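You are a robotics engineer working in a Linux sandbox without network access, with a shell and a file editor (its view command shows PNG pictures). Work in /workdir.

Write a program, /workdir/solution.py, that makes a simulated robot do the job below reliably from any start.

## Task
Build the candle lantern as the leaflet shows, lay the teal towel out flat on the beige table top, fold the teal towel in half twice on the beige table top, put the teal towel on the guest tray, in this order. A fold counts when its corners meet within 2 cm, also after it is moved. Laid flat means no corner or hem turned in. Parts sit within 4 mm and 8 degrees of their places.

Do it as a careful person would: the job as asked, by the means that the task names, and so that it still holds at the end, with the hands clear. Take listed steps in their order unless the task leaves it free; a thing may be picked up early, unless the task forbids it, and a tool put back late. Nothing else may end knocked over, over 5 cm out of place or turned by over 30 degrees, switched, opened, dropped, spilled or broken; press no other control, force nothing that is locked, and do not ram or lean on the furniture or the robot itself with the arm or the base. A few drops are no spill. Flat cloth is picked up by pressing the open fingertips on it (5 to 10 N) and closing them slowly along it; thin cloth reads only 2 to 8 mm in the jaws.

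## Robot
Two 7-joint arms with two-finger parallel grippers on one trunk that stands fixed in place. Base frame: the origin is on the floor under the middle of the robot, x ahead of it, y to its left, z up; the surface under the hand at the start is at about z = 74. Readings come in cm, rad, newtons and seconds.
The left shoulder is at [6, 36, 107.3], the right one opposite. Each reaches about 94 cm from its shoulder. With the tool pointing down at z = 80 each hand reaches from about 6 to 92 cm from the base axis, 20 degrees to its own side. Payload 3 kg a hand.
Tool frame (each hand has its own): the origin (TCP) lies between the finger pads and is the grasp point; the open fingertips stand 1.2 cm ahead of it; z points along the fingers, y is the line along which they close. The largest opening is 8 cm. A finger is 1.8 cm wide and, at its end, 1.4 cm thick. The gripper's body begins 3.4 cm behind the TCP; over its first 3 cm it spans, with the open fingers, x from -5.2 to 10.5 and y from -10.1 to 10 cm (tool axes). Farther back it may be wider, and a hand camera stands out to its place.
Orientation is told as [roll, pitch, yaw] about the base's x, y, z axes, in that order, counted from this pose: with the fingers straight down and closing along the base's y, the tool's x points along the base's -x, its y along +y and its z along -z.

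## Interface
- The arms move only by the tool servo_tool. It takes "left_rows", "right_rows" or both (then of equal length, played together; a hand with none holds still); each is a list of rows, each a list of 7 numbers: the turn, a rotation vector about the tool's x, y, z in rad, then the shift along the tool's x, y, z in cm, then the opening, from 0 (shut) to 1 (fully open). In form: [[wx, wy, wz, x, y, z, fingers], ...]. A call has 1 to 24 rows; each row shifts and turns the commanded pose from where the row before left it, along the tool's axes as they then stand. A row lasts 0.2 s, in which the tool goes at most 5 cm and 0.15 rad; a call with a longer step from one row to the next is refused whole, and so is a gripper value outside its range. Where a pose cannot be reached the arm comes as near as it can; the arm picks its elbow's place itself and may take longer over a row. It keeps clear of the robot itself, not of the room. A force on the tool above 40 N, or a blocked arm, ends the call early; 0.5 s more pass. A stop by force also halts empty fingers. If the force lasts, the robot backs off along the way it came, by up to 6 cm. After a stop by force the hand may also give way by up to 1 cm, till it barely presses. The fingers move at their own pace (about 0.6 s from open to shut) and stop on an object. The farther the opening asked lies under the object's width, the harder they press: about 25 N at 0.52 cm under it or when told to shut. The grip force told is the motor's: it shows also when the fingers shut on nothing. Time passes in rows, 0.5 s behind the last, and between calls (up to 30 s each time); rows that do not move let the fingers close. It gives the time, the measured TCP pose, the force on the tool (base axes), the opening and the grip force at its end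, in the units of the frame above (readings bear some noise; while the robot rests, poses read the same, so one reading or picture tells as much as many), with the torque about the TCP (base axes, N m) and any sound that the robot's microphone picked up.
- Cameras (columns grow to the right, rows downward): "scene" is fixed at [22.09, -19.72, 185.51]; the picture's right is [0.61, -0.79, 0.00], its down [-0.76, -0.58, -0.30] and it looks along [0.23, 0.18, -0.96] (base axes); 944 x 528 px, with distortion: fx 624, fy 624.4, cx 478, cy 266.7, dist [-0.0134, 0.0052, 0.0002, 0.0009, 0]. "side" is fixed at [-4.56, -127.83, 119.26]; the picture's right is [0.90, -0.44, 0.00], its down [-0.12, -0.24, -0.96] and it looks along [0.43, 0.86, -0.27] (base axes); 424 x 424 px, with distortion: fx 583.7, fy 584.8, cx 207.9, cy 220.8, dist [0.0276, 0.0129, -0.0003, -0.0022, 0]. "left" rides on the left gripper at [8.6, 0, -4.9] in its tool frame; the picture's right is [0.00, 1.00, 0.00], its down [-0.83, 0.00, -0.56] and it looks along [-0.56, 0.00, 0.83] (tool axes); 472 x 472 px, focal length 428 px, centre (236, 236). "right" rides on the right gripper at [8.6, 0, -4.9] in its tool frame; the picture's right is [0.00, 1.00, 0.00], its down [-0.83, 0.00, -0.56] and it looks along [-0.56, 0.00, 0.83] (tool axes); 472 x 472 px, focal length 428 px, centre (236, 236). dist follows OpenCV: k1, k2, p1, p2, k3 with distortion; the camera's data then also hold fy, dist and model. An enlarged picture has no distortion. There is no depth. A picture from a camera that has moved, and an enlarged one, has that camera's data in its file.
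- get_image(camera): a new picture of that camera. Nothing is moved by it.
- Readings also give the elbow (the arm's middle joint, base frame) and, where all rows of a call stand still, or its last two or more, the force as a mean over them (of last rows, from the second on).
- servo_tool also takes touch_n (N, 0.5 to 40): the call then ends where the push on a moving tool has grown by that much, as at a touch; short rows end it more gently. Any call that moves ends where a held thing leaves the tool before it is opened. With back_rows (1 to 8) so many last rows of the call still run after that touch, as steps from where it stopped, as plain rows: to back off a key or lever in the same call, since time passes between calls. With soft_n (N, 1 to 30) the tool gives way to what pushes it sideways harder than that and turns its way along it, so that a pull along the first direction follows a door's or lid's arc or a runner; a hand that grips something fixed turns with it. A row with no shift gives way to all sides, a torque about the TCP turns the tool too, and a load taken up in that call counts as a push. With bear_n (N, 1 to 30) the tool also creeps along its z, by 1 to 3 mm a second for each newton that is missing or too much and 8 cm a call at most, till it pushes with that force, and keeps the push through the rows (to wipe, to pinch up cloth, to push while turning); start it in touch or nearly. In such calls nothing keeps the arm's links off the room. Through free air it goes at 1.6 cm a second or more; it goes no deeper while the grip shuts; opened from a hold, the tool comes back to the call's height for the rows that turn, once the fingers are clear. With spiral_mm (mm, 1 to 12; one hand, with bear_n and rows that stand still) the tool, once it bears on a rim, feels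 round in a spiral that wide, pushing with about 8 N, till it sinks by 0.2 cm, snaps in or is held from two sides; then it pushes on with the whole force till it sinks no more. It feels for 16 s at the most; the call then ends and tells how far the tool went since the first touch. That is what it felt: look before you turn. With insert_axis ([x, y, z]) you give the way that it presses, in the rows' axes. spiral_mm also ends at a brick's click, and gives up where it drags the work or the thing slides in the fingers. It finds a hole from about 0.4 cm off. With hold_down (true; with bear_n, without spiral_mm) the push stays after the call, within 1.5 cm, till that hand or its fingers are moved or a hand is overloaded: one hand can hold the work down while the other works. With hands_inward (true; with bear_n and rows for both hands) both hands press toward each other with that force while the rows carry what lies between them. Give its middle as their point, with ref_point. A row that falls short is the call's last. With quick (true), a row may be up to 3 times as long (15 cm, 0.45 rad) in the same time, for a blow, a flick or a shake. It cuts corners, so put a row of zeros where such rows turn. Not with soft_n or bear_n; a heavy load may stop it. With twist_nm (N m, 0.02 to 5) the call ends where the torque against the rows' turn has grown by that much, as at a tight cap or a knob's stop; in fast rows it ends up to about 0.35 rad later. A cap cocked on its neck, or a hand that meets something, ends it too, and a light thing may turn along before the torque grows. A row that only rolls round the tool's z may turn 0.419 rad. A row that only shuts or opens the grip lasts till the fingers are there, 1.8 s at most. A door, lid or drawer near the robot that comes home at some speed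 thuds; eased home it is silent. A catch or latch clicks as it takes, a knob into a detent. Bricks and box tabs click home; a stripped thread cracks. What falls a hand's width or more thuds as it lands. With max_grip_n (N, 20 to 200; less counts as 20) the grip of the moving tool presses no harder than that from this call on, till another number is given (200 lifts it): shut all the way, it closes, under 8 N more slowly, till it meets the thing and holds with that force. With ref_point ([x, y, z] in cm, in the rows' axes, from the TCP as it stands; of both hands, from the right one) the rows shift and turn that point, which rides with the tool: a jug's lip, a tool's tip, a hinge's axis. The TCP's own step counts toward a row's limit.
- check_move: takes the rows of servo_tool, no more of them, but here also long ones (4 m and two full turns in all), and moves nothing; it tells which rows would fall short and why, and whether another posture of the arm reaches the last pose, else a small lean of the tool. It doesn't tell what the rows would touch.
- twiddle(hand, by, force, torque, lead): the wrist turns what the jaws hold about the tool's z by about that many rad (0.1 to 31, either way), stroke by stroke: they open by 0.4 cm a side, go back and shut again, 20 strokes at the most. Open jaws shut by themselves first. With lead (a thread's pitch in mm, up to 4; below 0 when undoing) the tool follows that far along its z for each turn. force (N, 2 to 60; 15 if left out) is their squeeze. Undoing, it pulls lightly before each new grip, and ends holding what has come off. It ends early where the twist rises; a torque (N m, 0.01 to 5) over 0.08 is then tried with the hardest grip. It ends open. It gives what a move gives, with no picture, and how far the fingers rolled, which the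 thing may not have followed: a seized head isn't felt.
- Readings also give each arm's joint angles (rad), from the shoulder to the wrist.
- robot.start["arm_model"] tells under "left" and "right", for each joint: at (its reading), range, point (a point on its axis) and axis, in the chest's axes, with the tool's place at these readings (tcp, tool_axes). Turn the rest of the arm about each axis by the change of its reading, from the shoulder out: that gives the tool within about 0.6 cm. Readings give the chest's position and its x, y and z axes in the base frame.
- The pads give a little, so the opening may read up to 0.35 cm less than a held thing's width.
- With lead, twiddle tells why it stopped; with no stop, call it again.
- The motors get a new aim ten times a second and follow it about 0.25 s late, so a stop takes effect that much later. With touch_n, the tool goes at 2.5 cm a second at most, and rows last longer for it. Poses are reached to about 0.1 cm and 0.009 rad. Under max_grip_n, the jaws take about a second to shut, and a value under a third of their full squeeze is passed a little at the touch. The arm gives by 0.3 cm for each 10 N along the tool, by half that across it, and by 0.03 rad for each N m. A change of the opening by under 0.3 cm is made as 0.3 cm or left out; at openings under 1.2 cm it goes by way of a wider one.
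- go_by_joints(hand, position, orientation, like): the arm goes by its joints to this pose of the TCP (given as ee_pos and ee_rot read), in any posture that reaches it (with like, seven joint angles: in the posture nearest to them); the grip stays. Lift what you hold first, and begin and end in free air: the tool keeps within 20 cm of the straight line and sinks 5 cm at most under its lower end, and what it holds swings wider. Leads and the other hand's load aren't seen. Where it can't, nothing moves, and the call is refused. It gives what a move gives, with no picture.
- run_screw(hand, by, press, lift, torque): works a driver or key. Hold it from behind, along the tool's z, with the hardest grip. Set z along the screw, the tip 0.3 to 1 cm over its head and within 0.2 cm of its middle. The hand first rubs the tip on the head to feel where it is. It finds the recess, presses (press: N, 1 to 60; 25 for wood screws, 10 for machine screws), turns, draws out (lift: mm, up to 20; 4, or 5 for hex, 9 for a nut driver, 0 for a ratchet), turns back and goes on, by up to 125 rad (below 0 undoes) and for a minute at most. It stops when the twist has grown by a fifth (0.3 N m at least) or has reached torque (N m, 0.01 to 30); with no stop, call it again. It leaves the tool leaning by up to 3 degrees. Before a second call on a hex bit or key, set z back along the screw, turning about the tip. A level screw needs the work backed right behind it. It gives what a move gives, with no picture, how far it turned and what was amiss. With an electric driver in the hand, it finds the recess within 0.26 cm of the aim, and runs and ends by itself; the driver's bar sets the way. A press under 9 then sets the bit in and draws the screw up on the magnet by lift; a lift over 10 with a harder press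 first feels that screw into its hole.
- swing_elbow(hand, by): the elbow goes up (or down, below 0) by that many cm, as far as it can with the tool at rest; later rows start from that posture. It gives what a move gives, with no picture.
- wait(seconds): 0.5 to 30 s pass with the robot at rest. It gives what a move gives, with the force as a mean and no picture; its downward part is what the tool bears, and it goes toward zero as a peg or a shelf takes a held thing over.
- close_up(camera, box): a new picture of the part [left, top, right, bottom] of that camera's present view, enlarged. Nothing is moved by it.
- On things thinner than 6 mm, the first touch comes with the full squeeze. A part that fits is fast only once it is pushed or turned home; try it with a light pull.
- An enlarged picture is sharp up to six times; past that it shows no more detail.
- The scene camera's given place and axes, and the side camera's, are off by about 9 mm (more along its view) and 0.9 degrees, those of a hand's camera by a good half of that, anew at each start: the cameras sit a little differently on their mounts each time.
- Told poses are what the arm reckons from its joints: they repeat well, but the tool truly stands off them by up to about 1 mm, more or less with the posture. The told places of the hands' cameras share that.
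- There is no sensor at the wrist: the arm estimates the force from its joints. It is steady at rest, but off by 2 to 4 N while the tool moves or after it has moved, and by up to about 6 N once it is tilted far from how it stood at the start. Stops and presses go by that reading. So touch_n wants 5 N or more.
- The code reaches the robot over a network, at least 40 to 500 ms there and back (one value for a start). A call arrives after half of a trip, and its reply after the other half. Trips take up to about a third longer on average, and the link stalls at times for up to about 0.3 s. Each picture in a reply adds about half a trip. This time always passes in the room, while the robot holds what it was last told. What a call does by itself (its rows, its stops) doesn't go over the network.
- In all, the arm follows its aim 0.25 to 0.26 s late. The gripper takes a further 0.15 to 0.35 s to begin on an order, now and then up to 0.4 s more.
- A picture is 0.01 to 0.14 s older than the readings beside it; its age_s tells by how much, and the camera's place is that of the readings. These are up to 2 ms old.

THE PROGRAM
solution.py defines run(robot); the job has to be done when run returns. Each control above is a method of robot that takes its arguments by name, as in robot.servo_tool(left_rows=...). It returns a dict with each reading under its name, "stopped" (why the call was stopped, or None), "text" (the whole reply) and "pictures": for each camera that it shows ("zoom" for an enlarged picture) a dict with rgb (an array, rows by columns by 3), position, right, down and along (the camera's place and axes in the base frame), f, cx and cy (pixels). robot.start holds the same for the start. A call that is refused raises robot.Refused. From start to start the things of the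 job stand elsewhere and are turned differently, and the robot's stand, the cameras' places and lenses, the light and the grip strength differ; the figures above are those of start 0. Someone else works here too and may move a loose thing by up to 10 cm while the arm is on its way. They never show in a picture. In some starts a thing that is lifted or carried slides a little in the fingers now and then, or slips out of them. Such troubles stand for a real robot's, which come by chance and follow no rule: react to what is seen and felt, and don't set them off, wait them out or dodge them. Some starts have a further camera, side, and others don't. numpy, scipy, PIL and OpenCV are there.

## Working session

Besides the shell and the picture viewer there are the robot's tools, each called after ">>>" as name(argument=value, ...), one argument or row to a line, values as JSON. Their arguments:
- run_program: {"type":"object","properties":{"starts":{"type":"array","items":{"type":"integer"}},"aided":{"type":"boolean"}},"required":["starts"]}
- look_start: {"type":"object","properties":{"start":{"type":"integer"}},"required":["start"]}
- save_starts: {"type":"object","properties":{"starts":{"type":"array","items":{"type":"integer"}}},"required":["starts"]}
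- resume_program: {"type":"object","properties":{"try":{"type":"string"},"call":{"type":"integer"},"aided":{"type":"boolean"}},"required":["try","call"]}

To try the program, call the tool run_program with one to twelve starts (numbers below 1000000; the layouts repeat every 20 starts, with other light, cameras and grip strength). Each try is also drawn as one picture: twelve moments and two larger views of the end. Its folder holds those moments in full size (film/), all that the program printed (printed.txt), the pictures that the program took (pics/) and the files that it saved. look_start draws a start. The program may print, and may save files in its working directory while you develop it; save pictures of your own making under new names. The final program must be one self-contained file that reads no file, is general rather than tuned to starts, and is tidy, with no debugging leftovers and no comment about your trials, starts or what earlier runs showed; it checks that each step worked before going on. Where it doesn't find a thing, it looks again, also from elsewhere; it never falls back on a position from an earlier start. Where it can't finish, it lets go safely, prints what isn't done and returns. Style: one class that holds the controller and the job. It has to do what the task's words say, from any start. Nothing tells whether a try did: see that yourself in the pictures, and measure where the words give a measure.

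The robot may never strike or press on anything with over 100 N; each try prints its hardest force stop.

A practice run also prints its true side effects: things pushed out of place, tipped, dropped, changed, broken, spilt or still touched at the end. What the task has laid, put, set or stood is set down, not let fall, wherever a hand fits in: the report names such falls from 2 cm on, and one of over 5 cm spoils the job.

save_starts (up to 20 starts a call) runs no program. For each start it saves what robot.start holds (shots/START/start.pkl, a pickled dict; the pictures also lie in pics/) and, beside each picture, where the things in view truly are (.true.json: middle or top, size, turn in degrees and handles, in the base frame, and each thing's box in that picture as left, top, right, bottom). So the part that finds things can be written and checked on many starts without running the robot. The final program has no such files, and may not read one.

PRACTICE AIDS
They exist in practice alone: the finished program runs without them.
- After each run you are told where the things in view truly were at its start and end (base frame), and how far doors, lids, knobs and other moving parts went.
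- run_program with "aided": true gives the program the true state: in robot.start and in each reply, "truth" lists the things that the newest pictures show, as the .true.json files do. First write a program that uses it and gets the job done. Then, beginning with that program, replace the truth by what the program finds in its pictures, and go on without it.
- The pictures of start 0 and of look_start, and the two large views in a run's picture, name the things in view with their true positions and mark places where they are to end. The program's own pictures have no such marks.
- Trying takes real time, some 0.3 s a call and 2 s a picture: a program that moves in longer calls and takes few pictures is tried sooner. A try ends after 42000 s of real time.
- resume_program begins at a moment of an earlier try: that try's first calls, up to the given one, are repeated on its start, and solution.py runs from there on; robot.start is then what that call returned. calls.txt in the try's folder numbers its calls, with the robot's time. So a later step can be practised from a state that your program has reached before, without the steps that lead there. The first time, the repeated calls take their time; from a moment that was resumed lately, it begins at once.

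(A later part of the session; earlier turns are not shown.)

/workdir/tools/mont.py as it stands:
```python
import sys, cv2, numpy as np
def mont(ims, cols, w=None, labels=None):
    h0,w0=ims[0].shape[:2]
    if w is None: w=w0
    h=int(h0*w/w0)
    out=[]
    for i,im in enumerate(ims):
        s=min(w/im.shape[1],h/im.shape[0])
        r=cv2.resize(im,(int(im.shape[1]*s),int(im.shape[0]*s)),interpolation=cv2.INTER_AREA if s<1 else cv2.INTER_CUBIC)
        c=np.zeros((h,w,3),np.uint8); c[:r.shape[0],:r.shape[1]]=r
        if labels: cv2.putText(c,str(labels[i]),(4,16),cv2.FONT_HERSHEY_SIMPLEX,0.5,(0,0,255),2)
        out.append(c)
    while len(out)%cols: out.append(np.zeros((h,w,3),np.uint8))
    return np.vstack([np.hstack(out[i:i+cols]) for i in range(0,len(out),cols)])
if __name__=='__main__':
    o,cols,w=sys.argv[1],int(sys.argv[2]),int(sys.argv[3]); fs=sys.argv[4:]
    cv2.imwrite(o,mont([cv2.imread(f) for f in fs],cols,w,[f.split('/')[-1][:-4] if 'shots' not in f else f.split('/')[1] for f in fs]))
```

View /tmp/m.png

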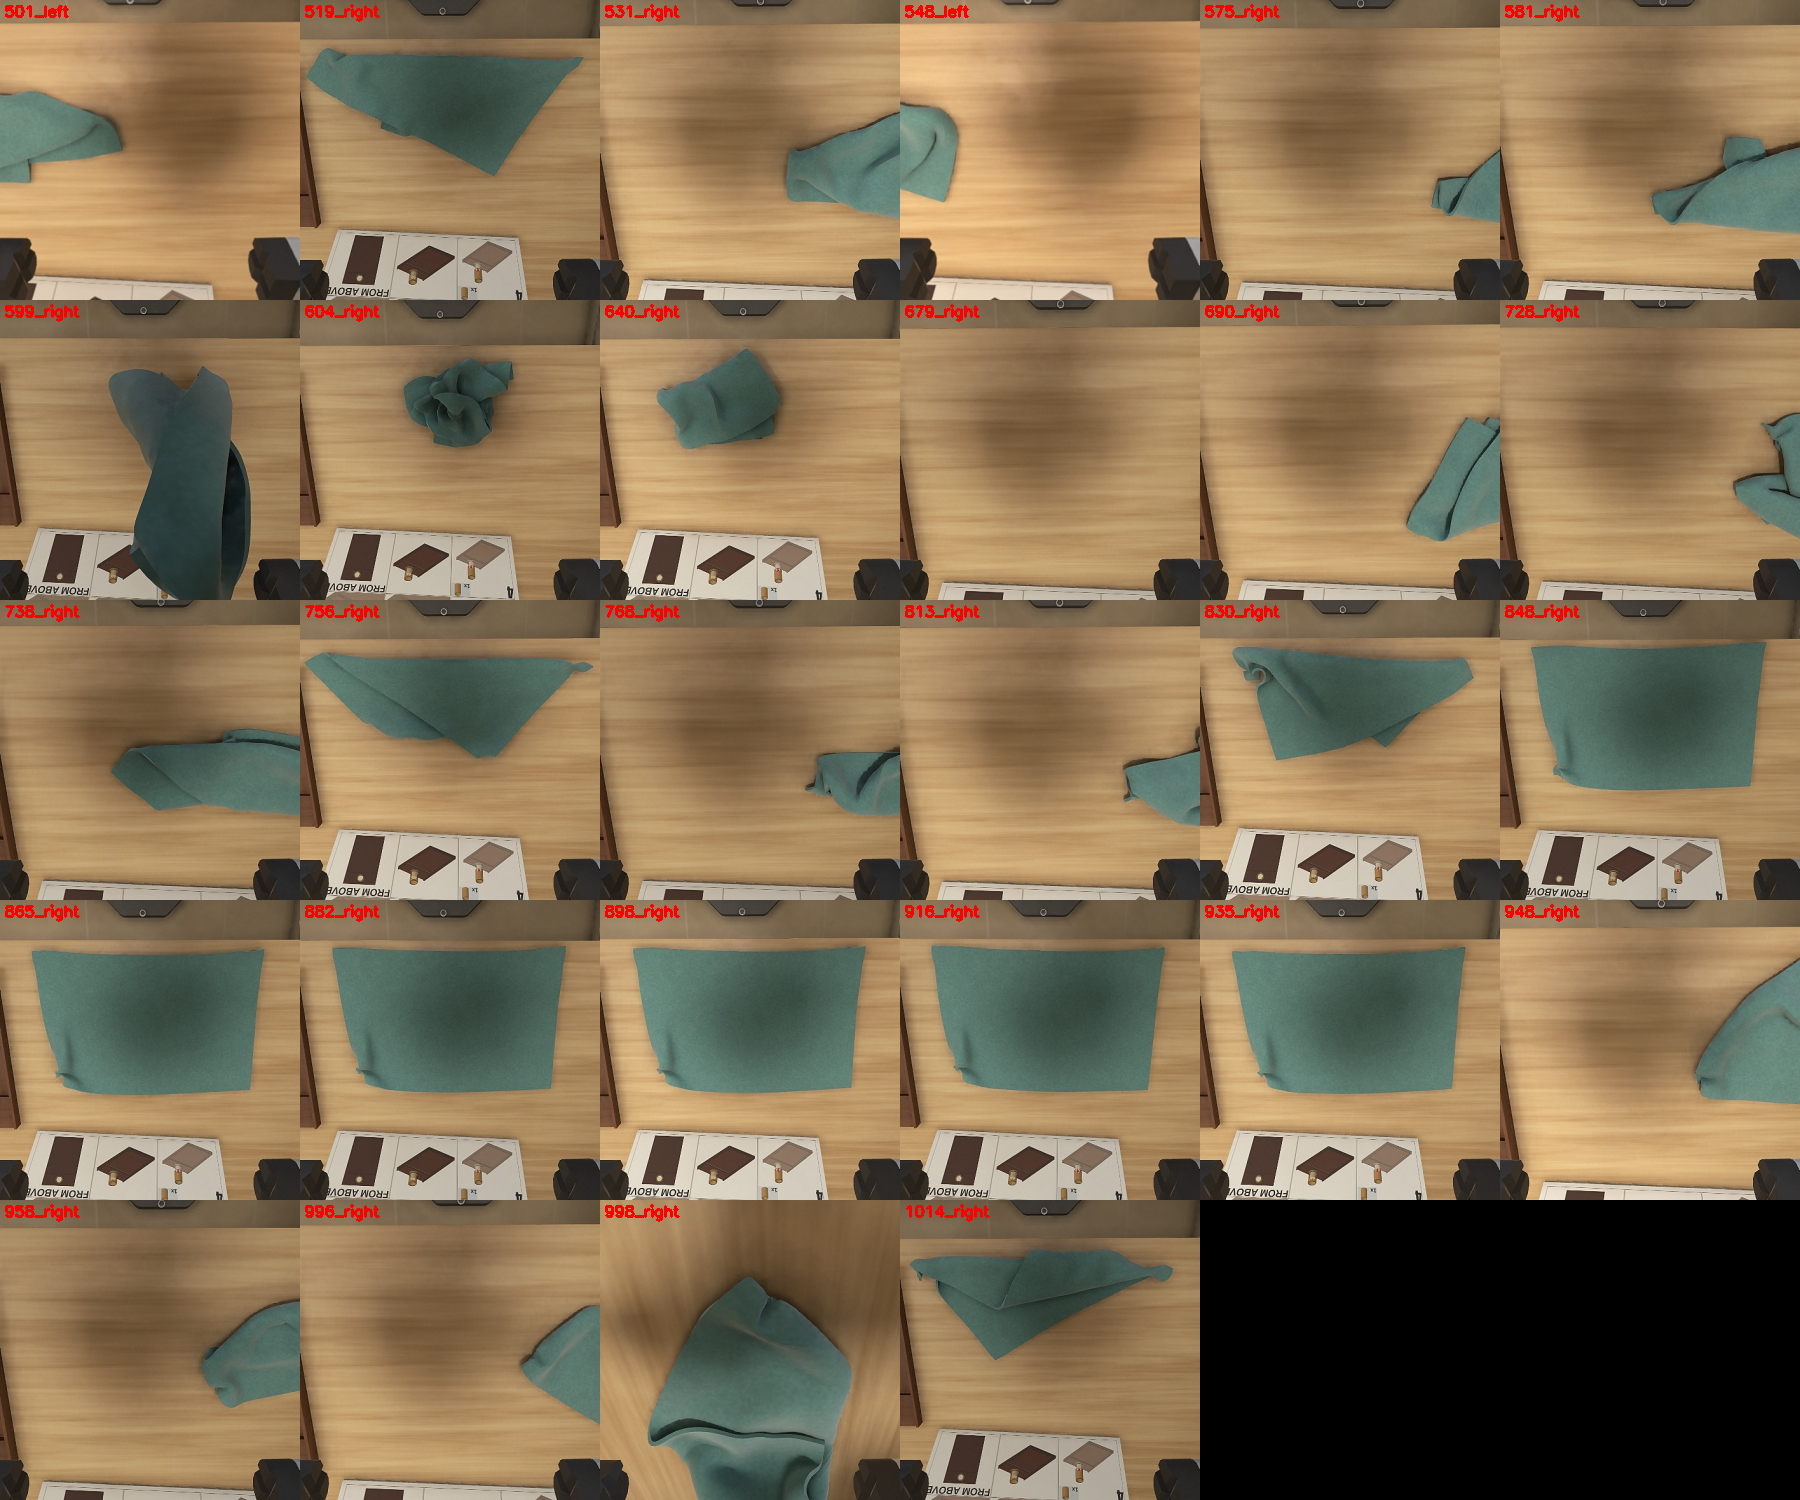

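```bash
cd /workdir; cat > /tmp/a.py <<'E'
import cv2,numpy as np
D='/workdir/runs/063_start565/pics/'
ims=[]
for n,(x,y,s) in (('848_right',(60,220,100)),('882_right',(60,220,100)),('935_right',(60,220,100)),('830_right',(30,50,130)),('756_right',(350,50,120)),('768_right',(300,220,130)),('813_right',(320,220,130)),('948_right',(290,200,130))):
    im=cv2.imread(D+n+'.png')[y:y+s,x:x+s].astype(np.float32)*1.5
    ims.append(cv2.resize(np.clip(im,0,255).astype(np.uint8),(400,400),interpolation=cv2.INTER_CUBIC))
for n in ('953_right','960_right','771_right','815_right'):
    ims.append(cv2.resize(cv2.imread(D+n+'.png'),(400,400)))
cv2.imwrite('/tmp/m.png',np.vstack([np.hstack(ims[i:i+4]) for i in (0,4,8)]))
E
python3 /tmp/a.py; cat dev/r0.py; cat tools/build.sh
```

```text
import os, json, glob
from PIL import Image as _Im
_CAP=3000
def _K(j): return np.array(j.robot.truth.get('teal towel',{}).get('own_corners',np.zeros((4,3))))-[0,0,74]
def _T(j,tag):
    K=_K(j); K=K[np.argsort(K[:,2])]; print('T',tag,' '.join(_f(k,2) for k in K),'top',round(j.robot.truth.get('teal towel',{}).get('top_z',74)-74,2),flush=True)
def _setup(j,cx=73.4,cy=-9.0):
    j.near,j.wall=cx-34,cy+64
    j.tray=Record(middle=vec(cx-13,cy-34.5),axis=vec(1,0),length=35,width=22); j.pocket=above((cx+.5,cy-34.5),1.55)
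    j.leaflet=Record(foot=vec(75.5,2.9),back=vec(1,0))
def _shot(j,tag,target,height,pitch,yaw,half=9,hand='right'):
    pose=j.viewpoint(target,height,pitch,yaw); room=j.room(*pose[:2]); st=j.strain(hand,*pose[:2])
    print('shot',tag,_f(pose[0],1),'room',round(room,1),'strain',round(st,1),flush=True)
    if room<1.5: return
    j.travel({hand:(pose[0]+(0,0,10),pose[1],OPEN)}); j.move({hand:[pose]},2.5)
    v=j.look(hand); _Im.fromarray(v.picture['rgb']).save(f's_{tag}.png')
    j.rise([hand],10)
def _press(j,tag,xy,yaw,pitch=-0.2,force=12,top=7,low=1.2):
    axes=attitude(yaw,pitch)
    print('press',tag,_f(xy,1),'room',round(j.room(*on_tips(above(xy,2.6),axes)[:2]),1),flush=True)
    j.travel({'right':on_tips(above(xy,14),axes,0)}); j.move({'right':[on_tips(above(xy,top),axes,0)]},3)
    j.move({'right':[on_tips(above(xy,low),axes,0)]},0.5,touch_n=force)
    print('   at',_f(j.at('right')+1.2*axes[:,2]-(0,0,74)),j.state['right_wrist_force']); _T(j,tag+' down')
    j.rise(['right'],7,2); _T(j,tag+' up')
def _begin(j):
    _setup(j); j.wood['right']=vec(*WOOD,5.1)
    p=j.look_at_towel(vec(56.9,-43.5),42); _T(j,'start')
    K=_K(j); ax=p.box.axis*np.sign(p.box.axis[0]); j.i4=int(K[:,2].argmax())
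    return ax,across(ax)
def _tip(j): return _K(j)[j.i4][:2]
def _ridge(j,tag,ax,out,along,cover,opening,final,force,floor=0.6,reverse=True,slant=0.0):
    """outer fingertip covers the hem by 'cover'; inner stays"""
    axes=attitude(heading(ax),-0.2); inner=_tip(j)-along*ax-(cover+opening)*out
    ax2=tilted(axes,out,slant)
    def pose(gap,h): return on_tips(above(inner,h)+ax2[:,1]*gap/2,ax2,gap)
    j.travel({'right':pose(opening,13)}); j.move({'right':[pose(opening,floor+4.6)]},3)
    j.move({'right':[pose(opening,floor+1.0)]},0.4,touch_n=6)
    h=j.at('right')[2]-pose(opening,0)[0][2]; print('   h',round(h,2),j.state['right_wrist_force']); _T(j,tag+' pressed')
    gaps=[opening]+list(np.arange(opening,final-.01,-.35))+[final]*2
    j.play({'right':[pose(g,h) for g in gaps]},bear_n=force); print('   gap',j.gap('right'),j.state['right_wrist_force']); _T(j,tag+' closed')
    h=j.at('right')[2]-pose(final,0)[0][2]
    if reverse: j.play({'right':[pose(g,h) for g in gaps[::-1]]},bear_n=force); _T(j,tag+' opened')
    else: j.play({'right':[pose(g,h+0.12*i) for i,g in enumerate(gaps[::-1])]}); _T(j,tag+' opened')
    j.rise(['right'],7,2); _T(j,tag+' up')
def _side(j,tag,ax,out):
    _shot(j,tag,above(_tip(j)-3*out,2.5),10,-0.45,-1.9)
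def _pat(j,tag,top,ways,floor,along,cover,force,slant=0.15,opening=3.1):
    axes=attitude(heading(ways[0])+math.pi/2,-0.2)      # y axis along -ways[0] (outward)
    axes=tilted(axes,-ways[0],slant)
    edge=top+(cover,along)@ways
    def pose(h): return on_tips(above(edge,floor+h)-axes[:,1]*opening/2,axes,opening)
    j.travel({'right':pose(11)}); j.move({'right':[pose(4.6)]},3)
    j.move({'right':[pose(0.6)]},0.5,touch_n=force)
    print('   h',round(j.at('right')[2]-pose(0)[0][2],2),j.state['right_wrist_force'],'room',round(j.room(*j.pose['right']),1),'y',_f(axes[:,1])); _T(j,tag+' pressed')
    j.rise(['right'],4,2); _T(j,tag+' up')
cd /workdir; cat src/main.py dev/spy.py "$@" > solution.py
```

View /tmp/m.png

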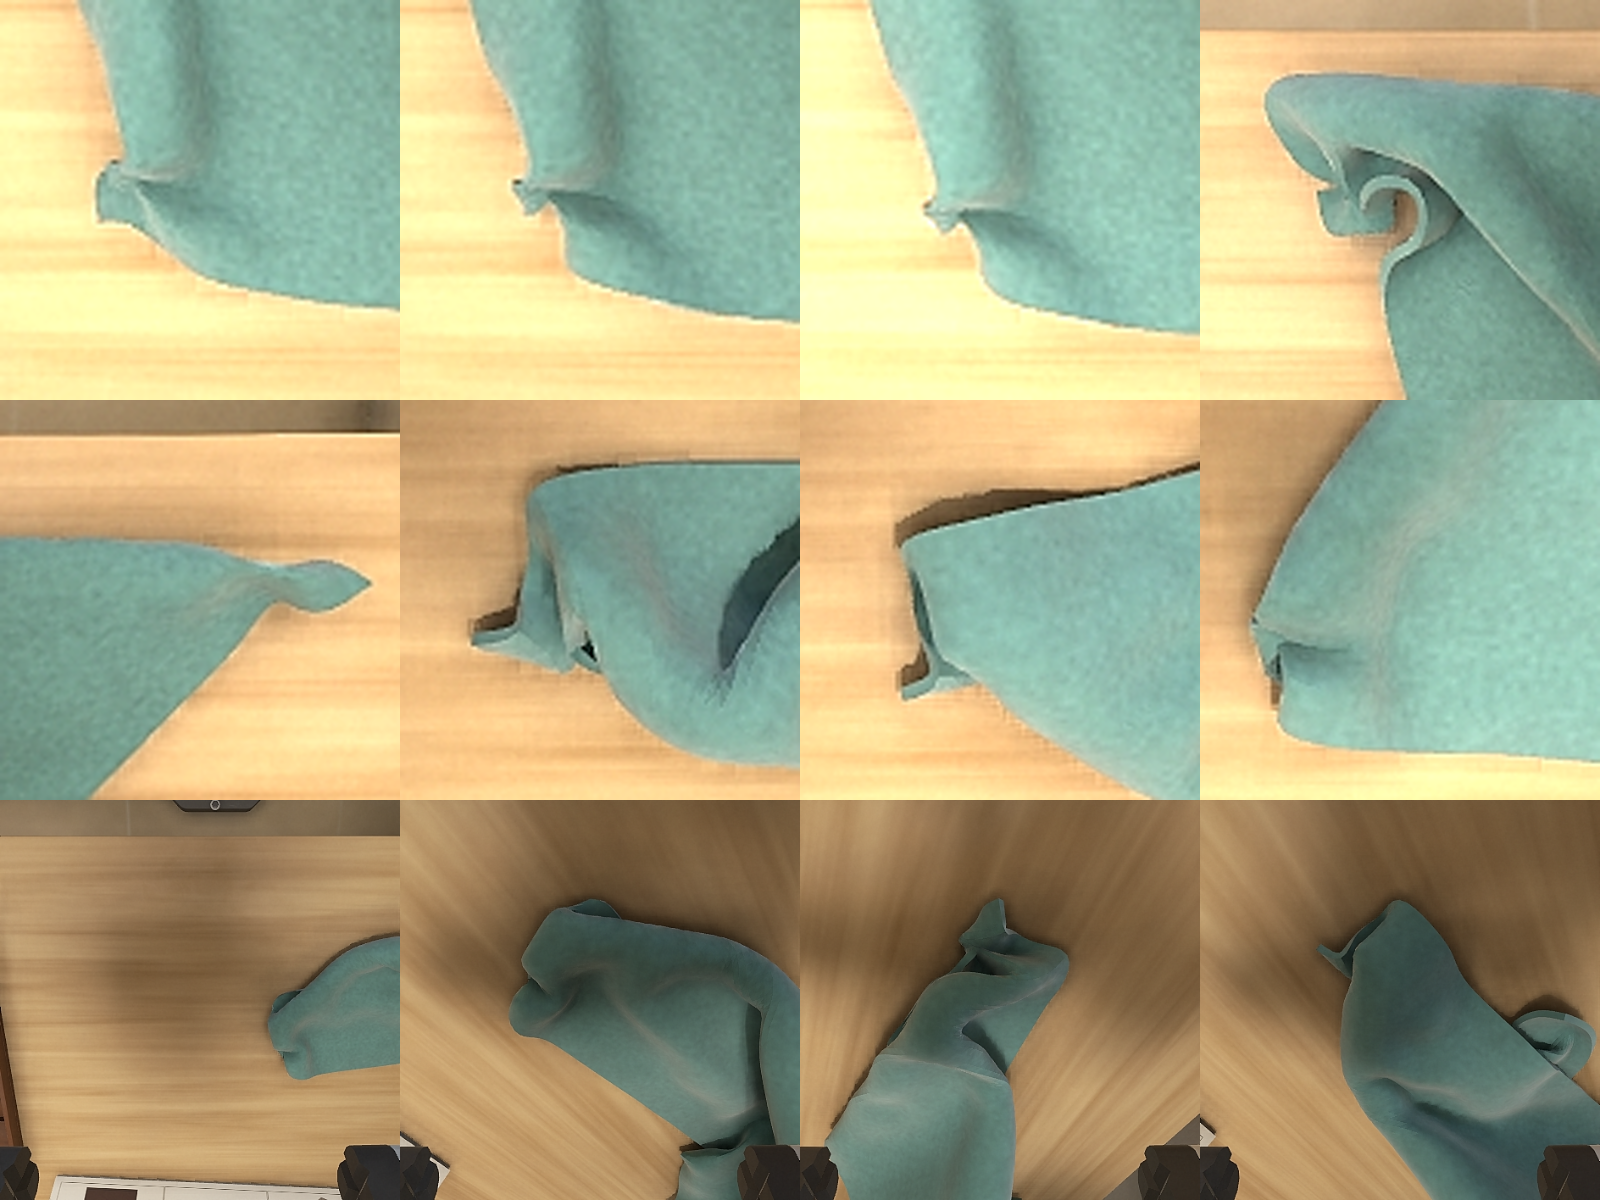

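```bash
cd /workdir; cat runs/063_start574/printed.txt; ls runs/063_start574/pics/*.png | tail -14;  cd runs/063_start574/pics;  python3 /workdir/tools/mont.py /tmp/m.png 4 450 $(ls *.png | tail -12)
```

```text
The cup stands in its seat.
The candle stands in its seat.
The chimney stands in its seat.
The towel lies flat, 44.9 by 30.0 cm.
The folded towel's corners meet within 1.6 cm.
The folded towel's corners meet within 1.1 cm.
Done: the lantern is built and the folded towel lies on the tray.
runs/063_start574/pics/328_right.png
runs/063_start574/pics/342_right.png
runs/063_start574/pics/357_right.png
runs/063_start574/pics/359_right.png
runs/063_start574/pics/369_right.png
runs/063_start574/pics/380_right.png
runs/063_start574/pics/386_right.png
runs/063_start574/pics/388_right.png
runs/063_start574/pics/390_right.png
runs/063_start574/pics/403_right.png
runs/063_start574/pics/405_right.png
runs/063_start574/pics/416_right.png
runs/063_start574/pics/422_right.png
runs/063_start574/pics/424_right.png
```

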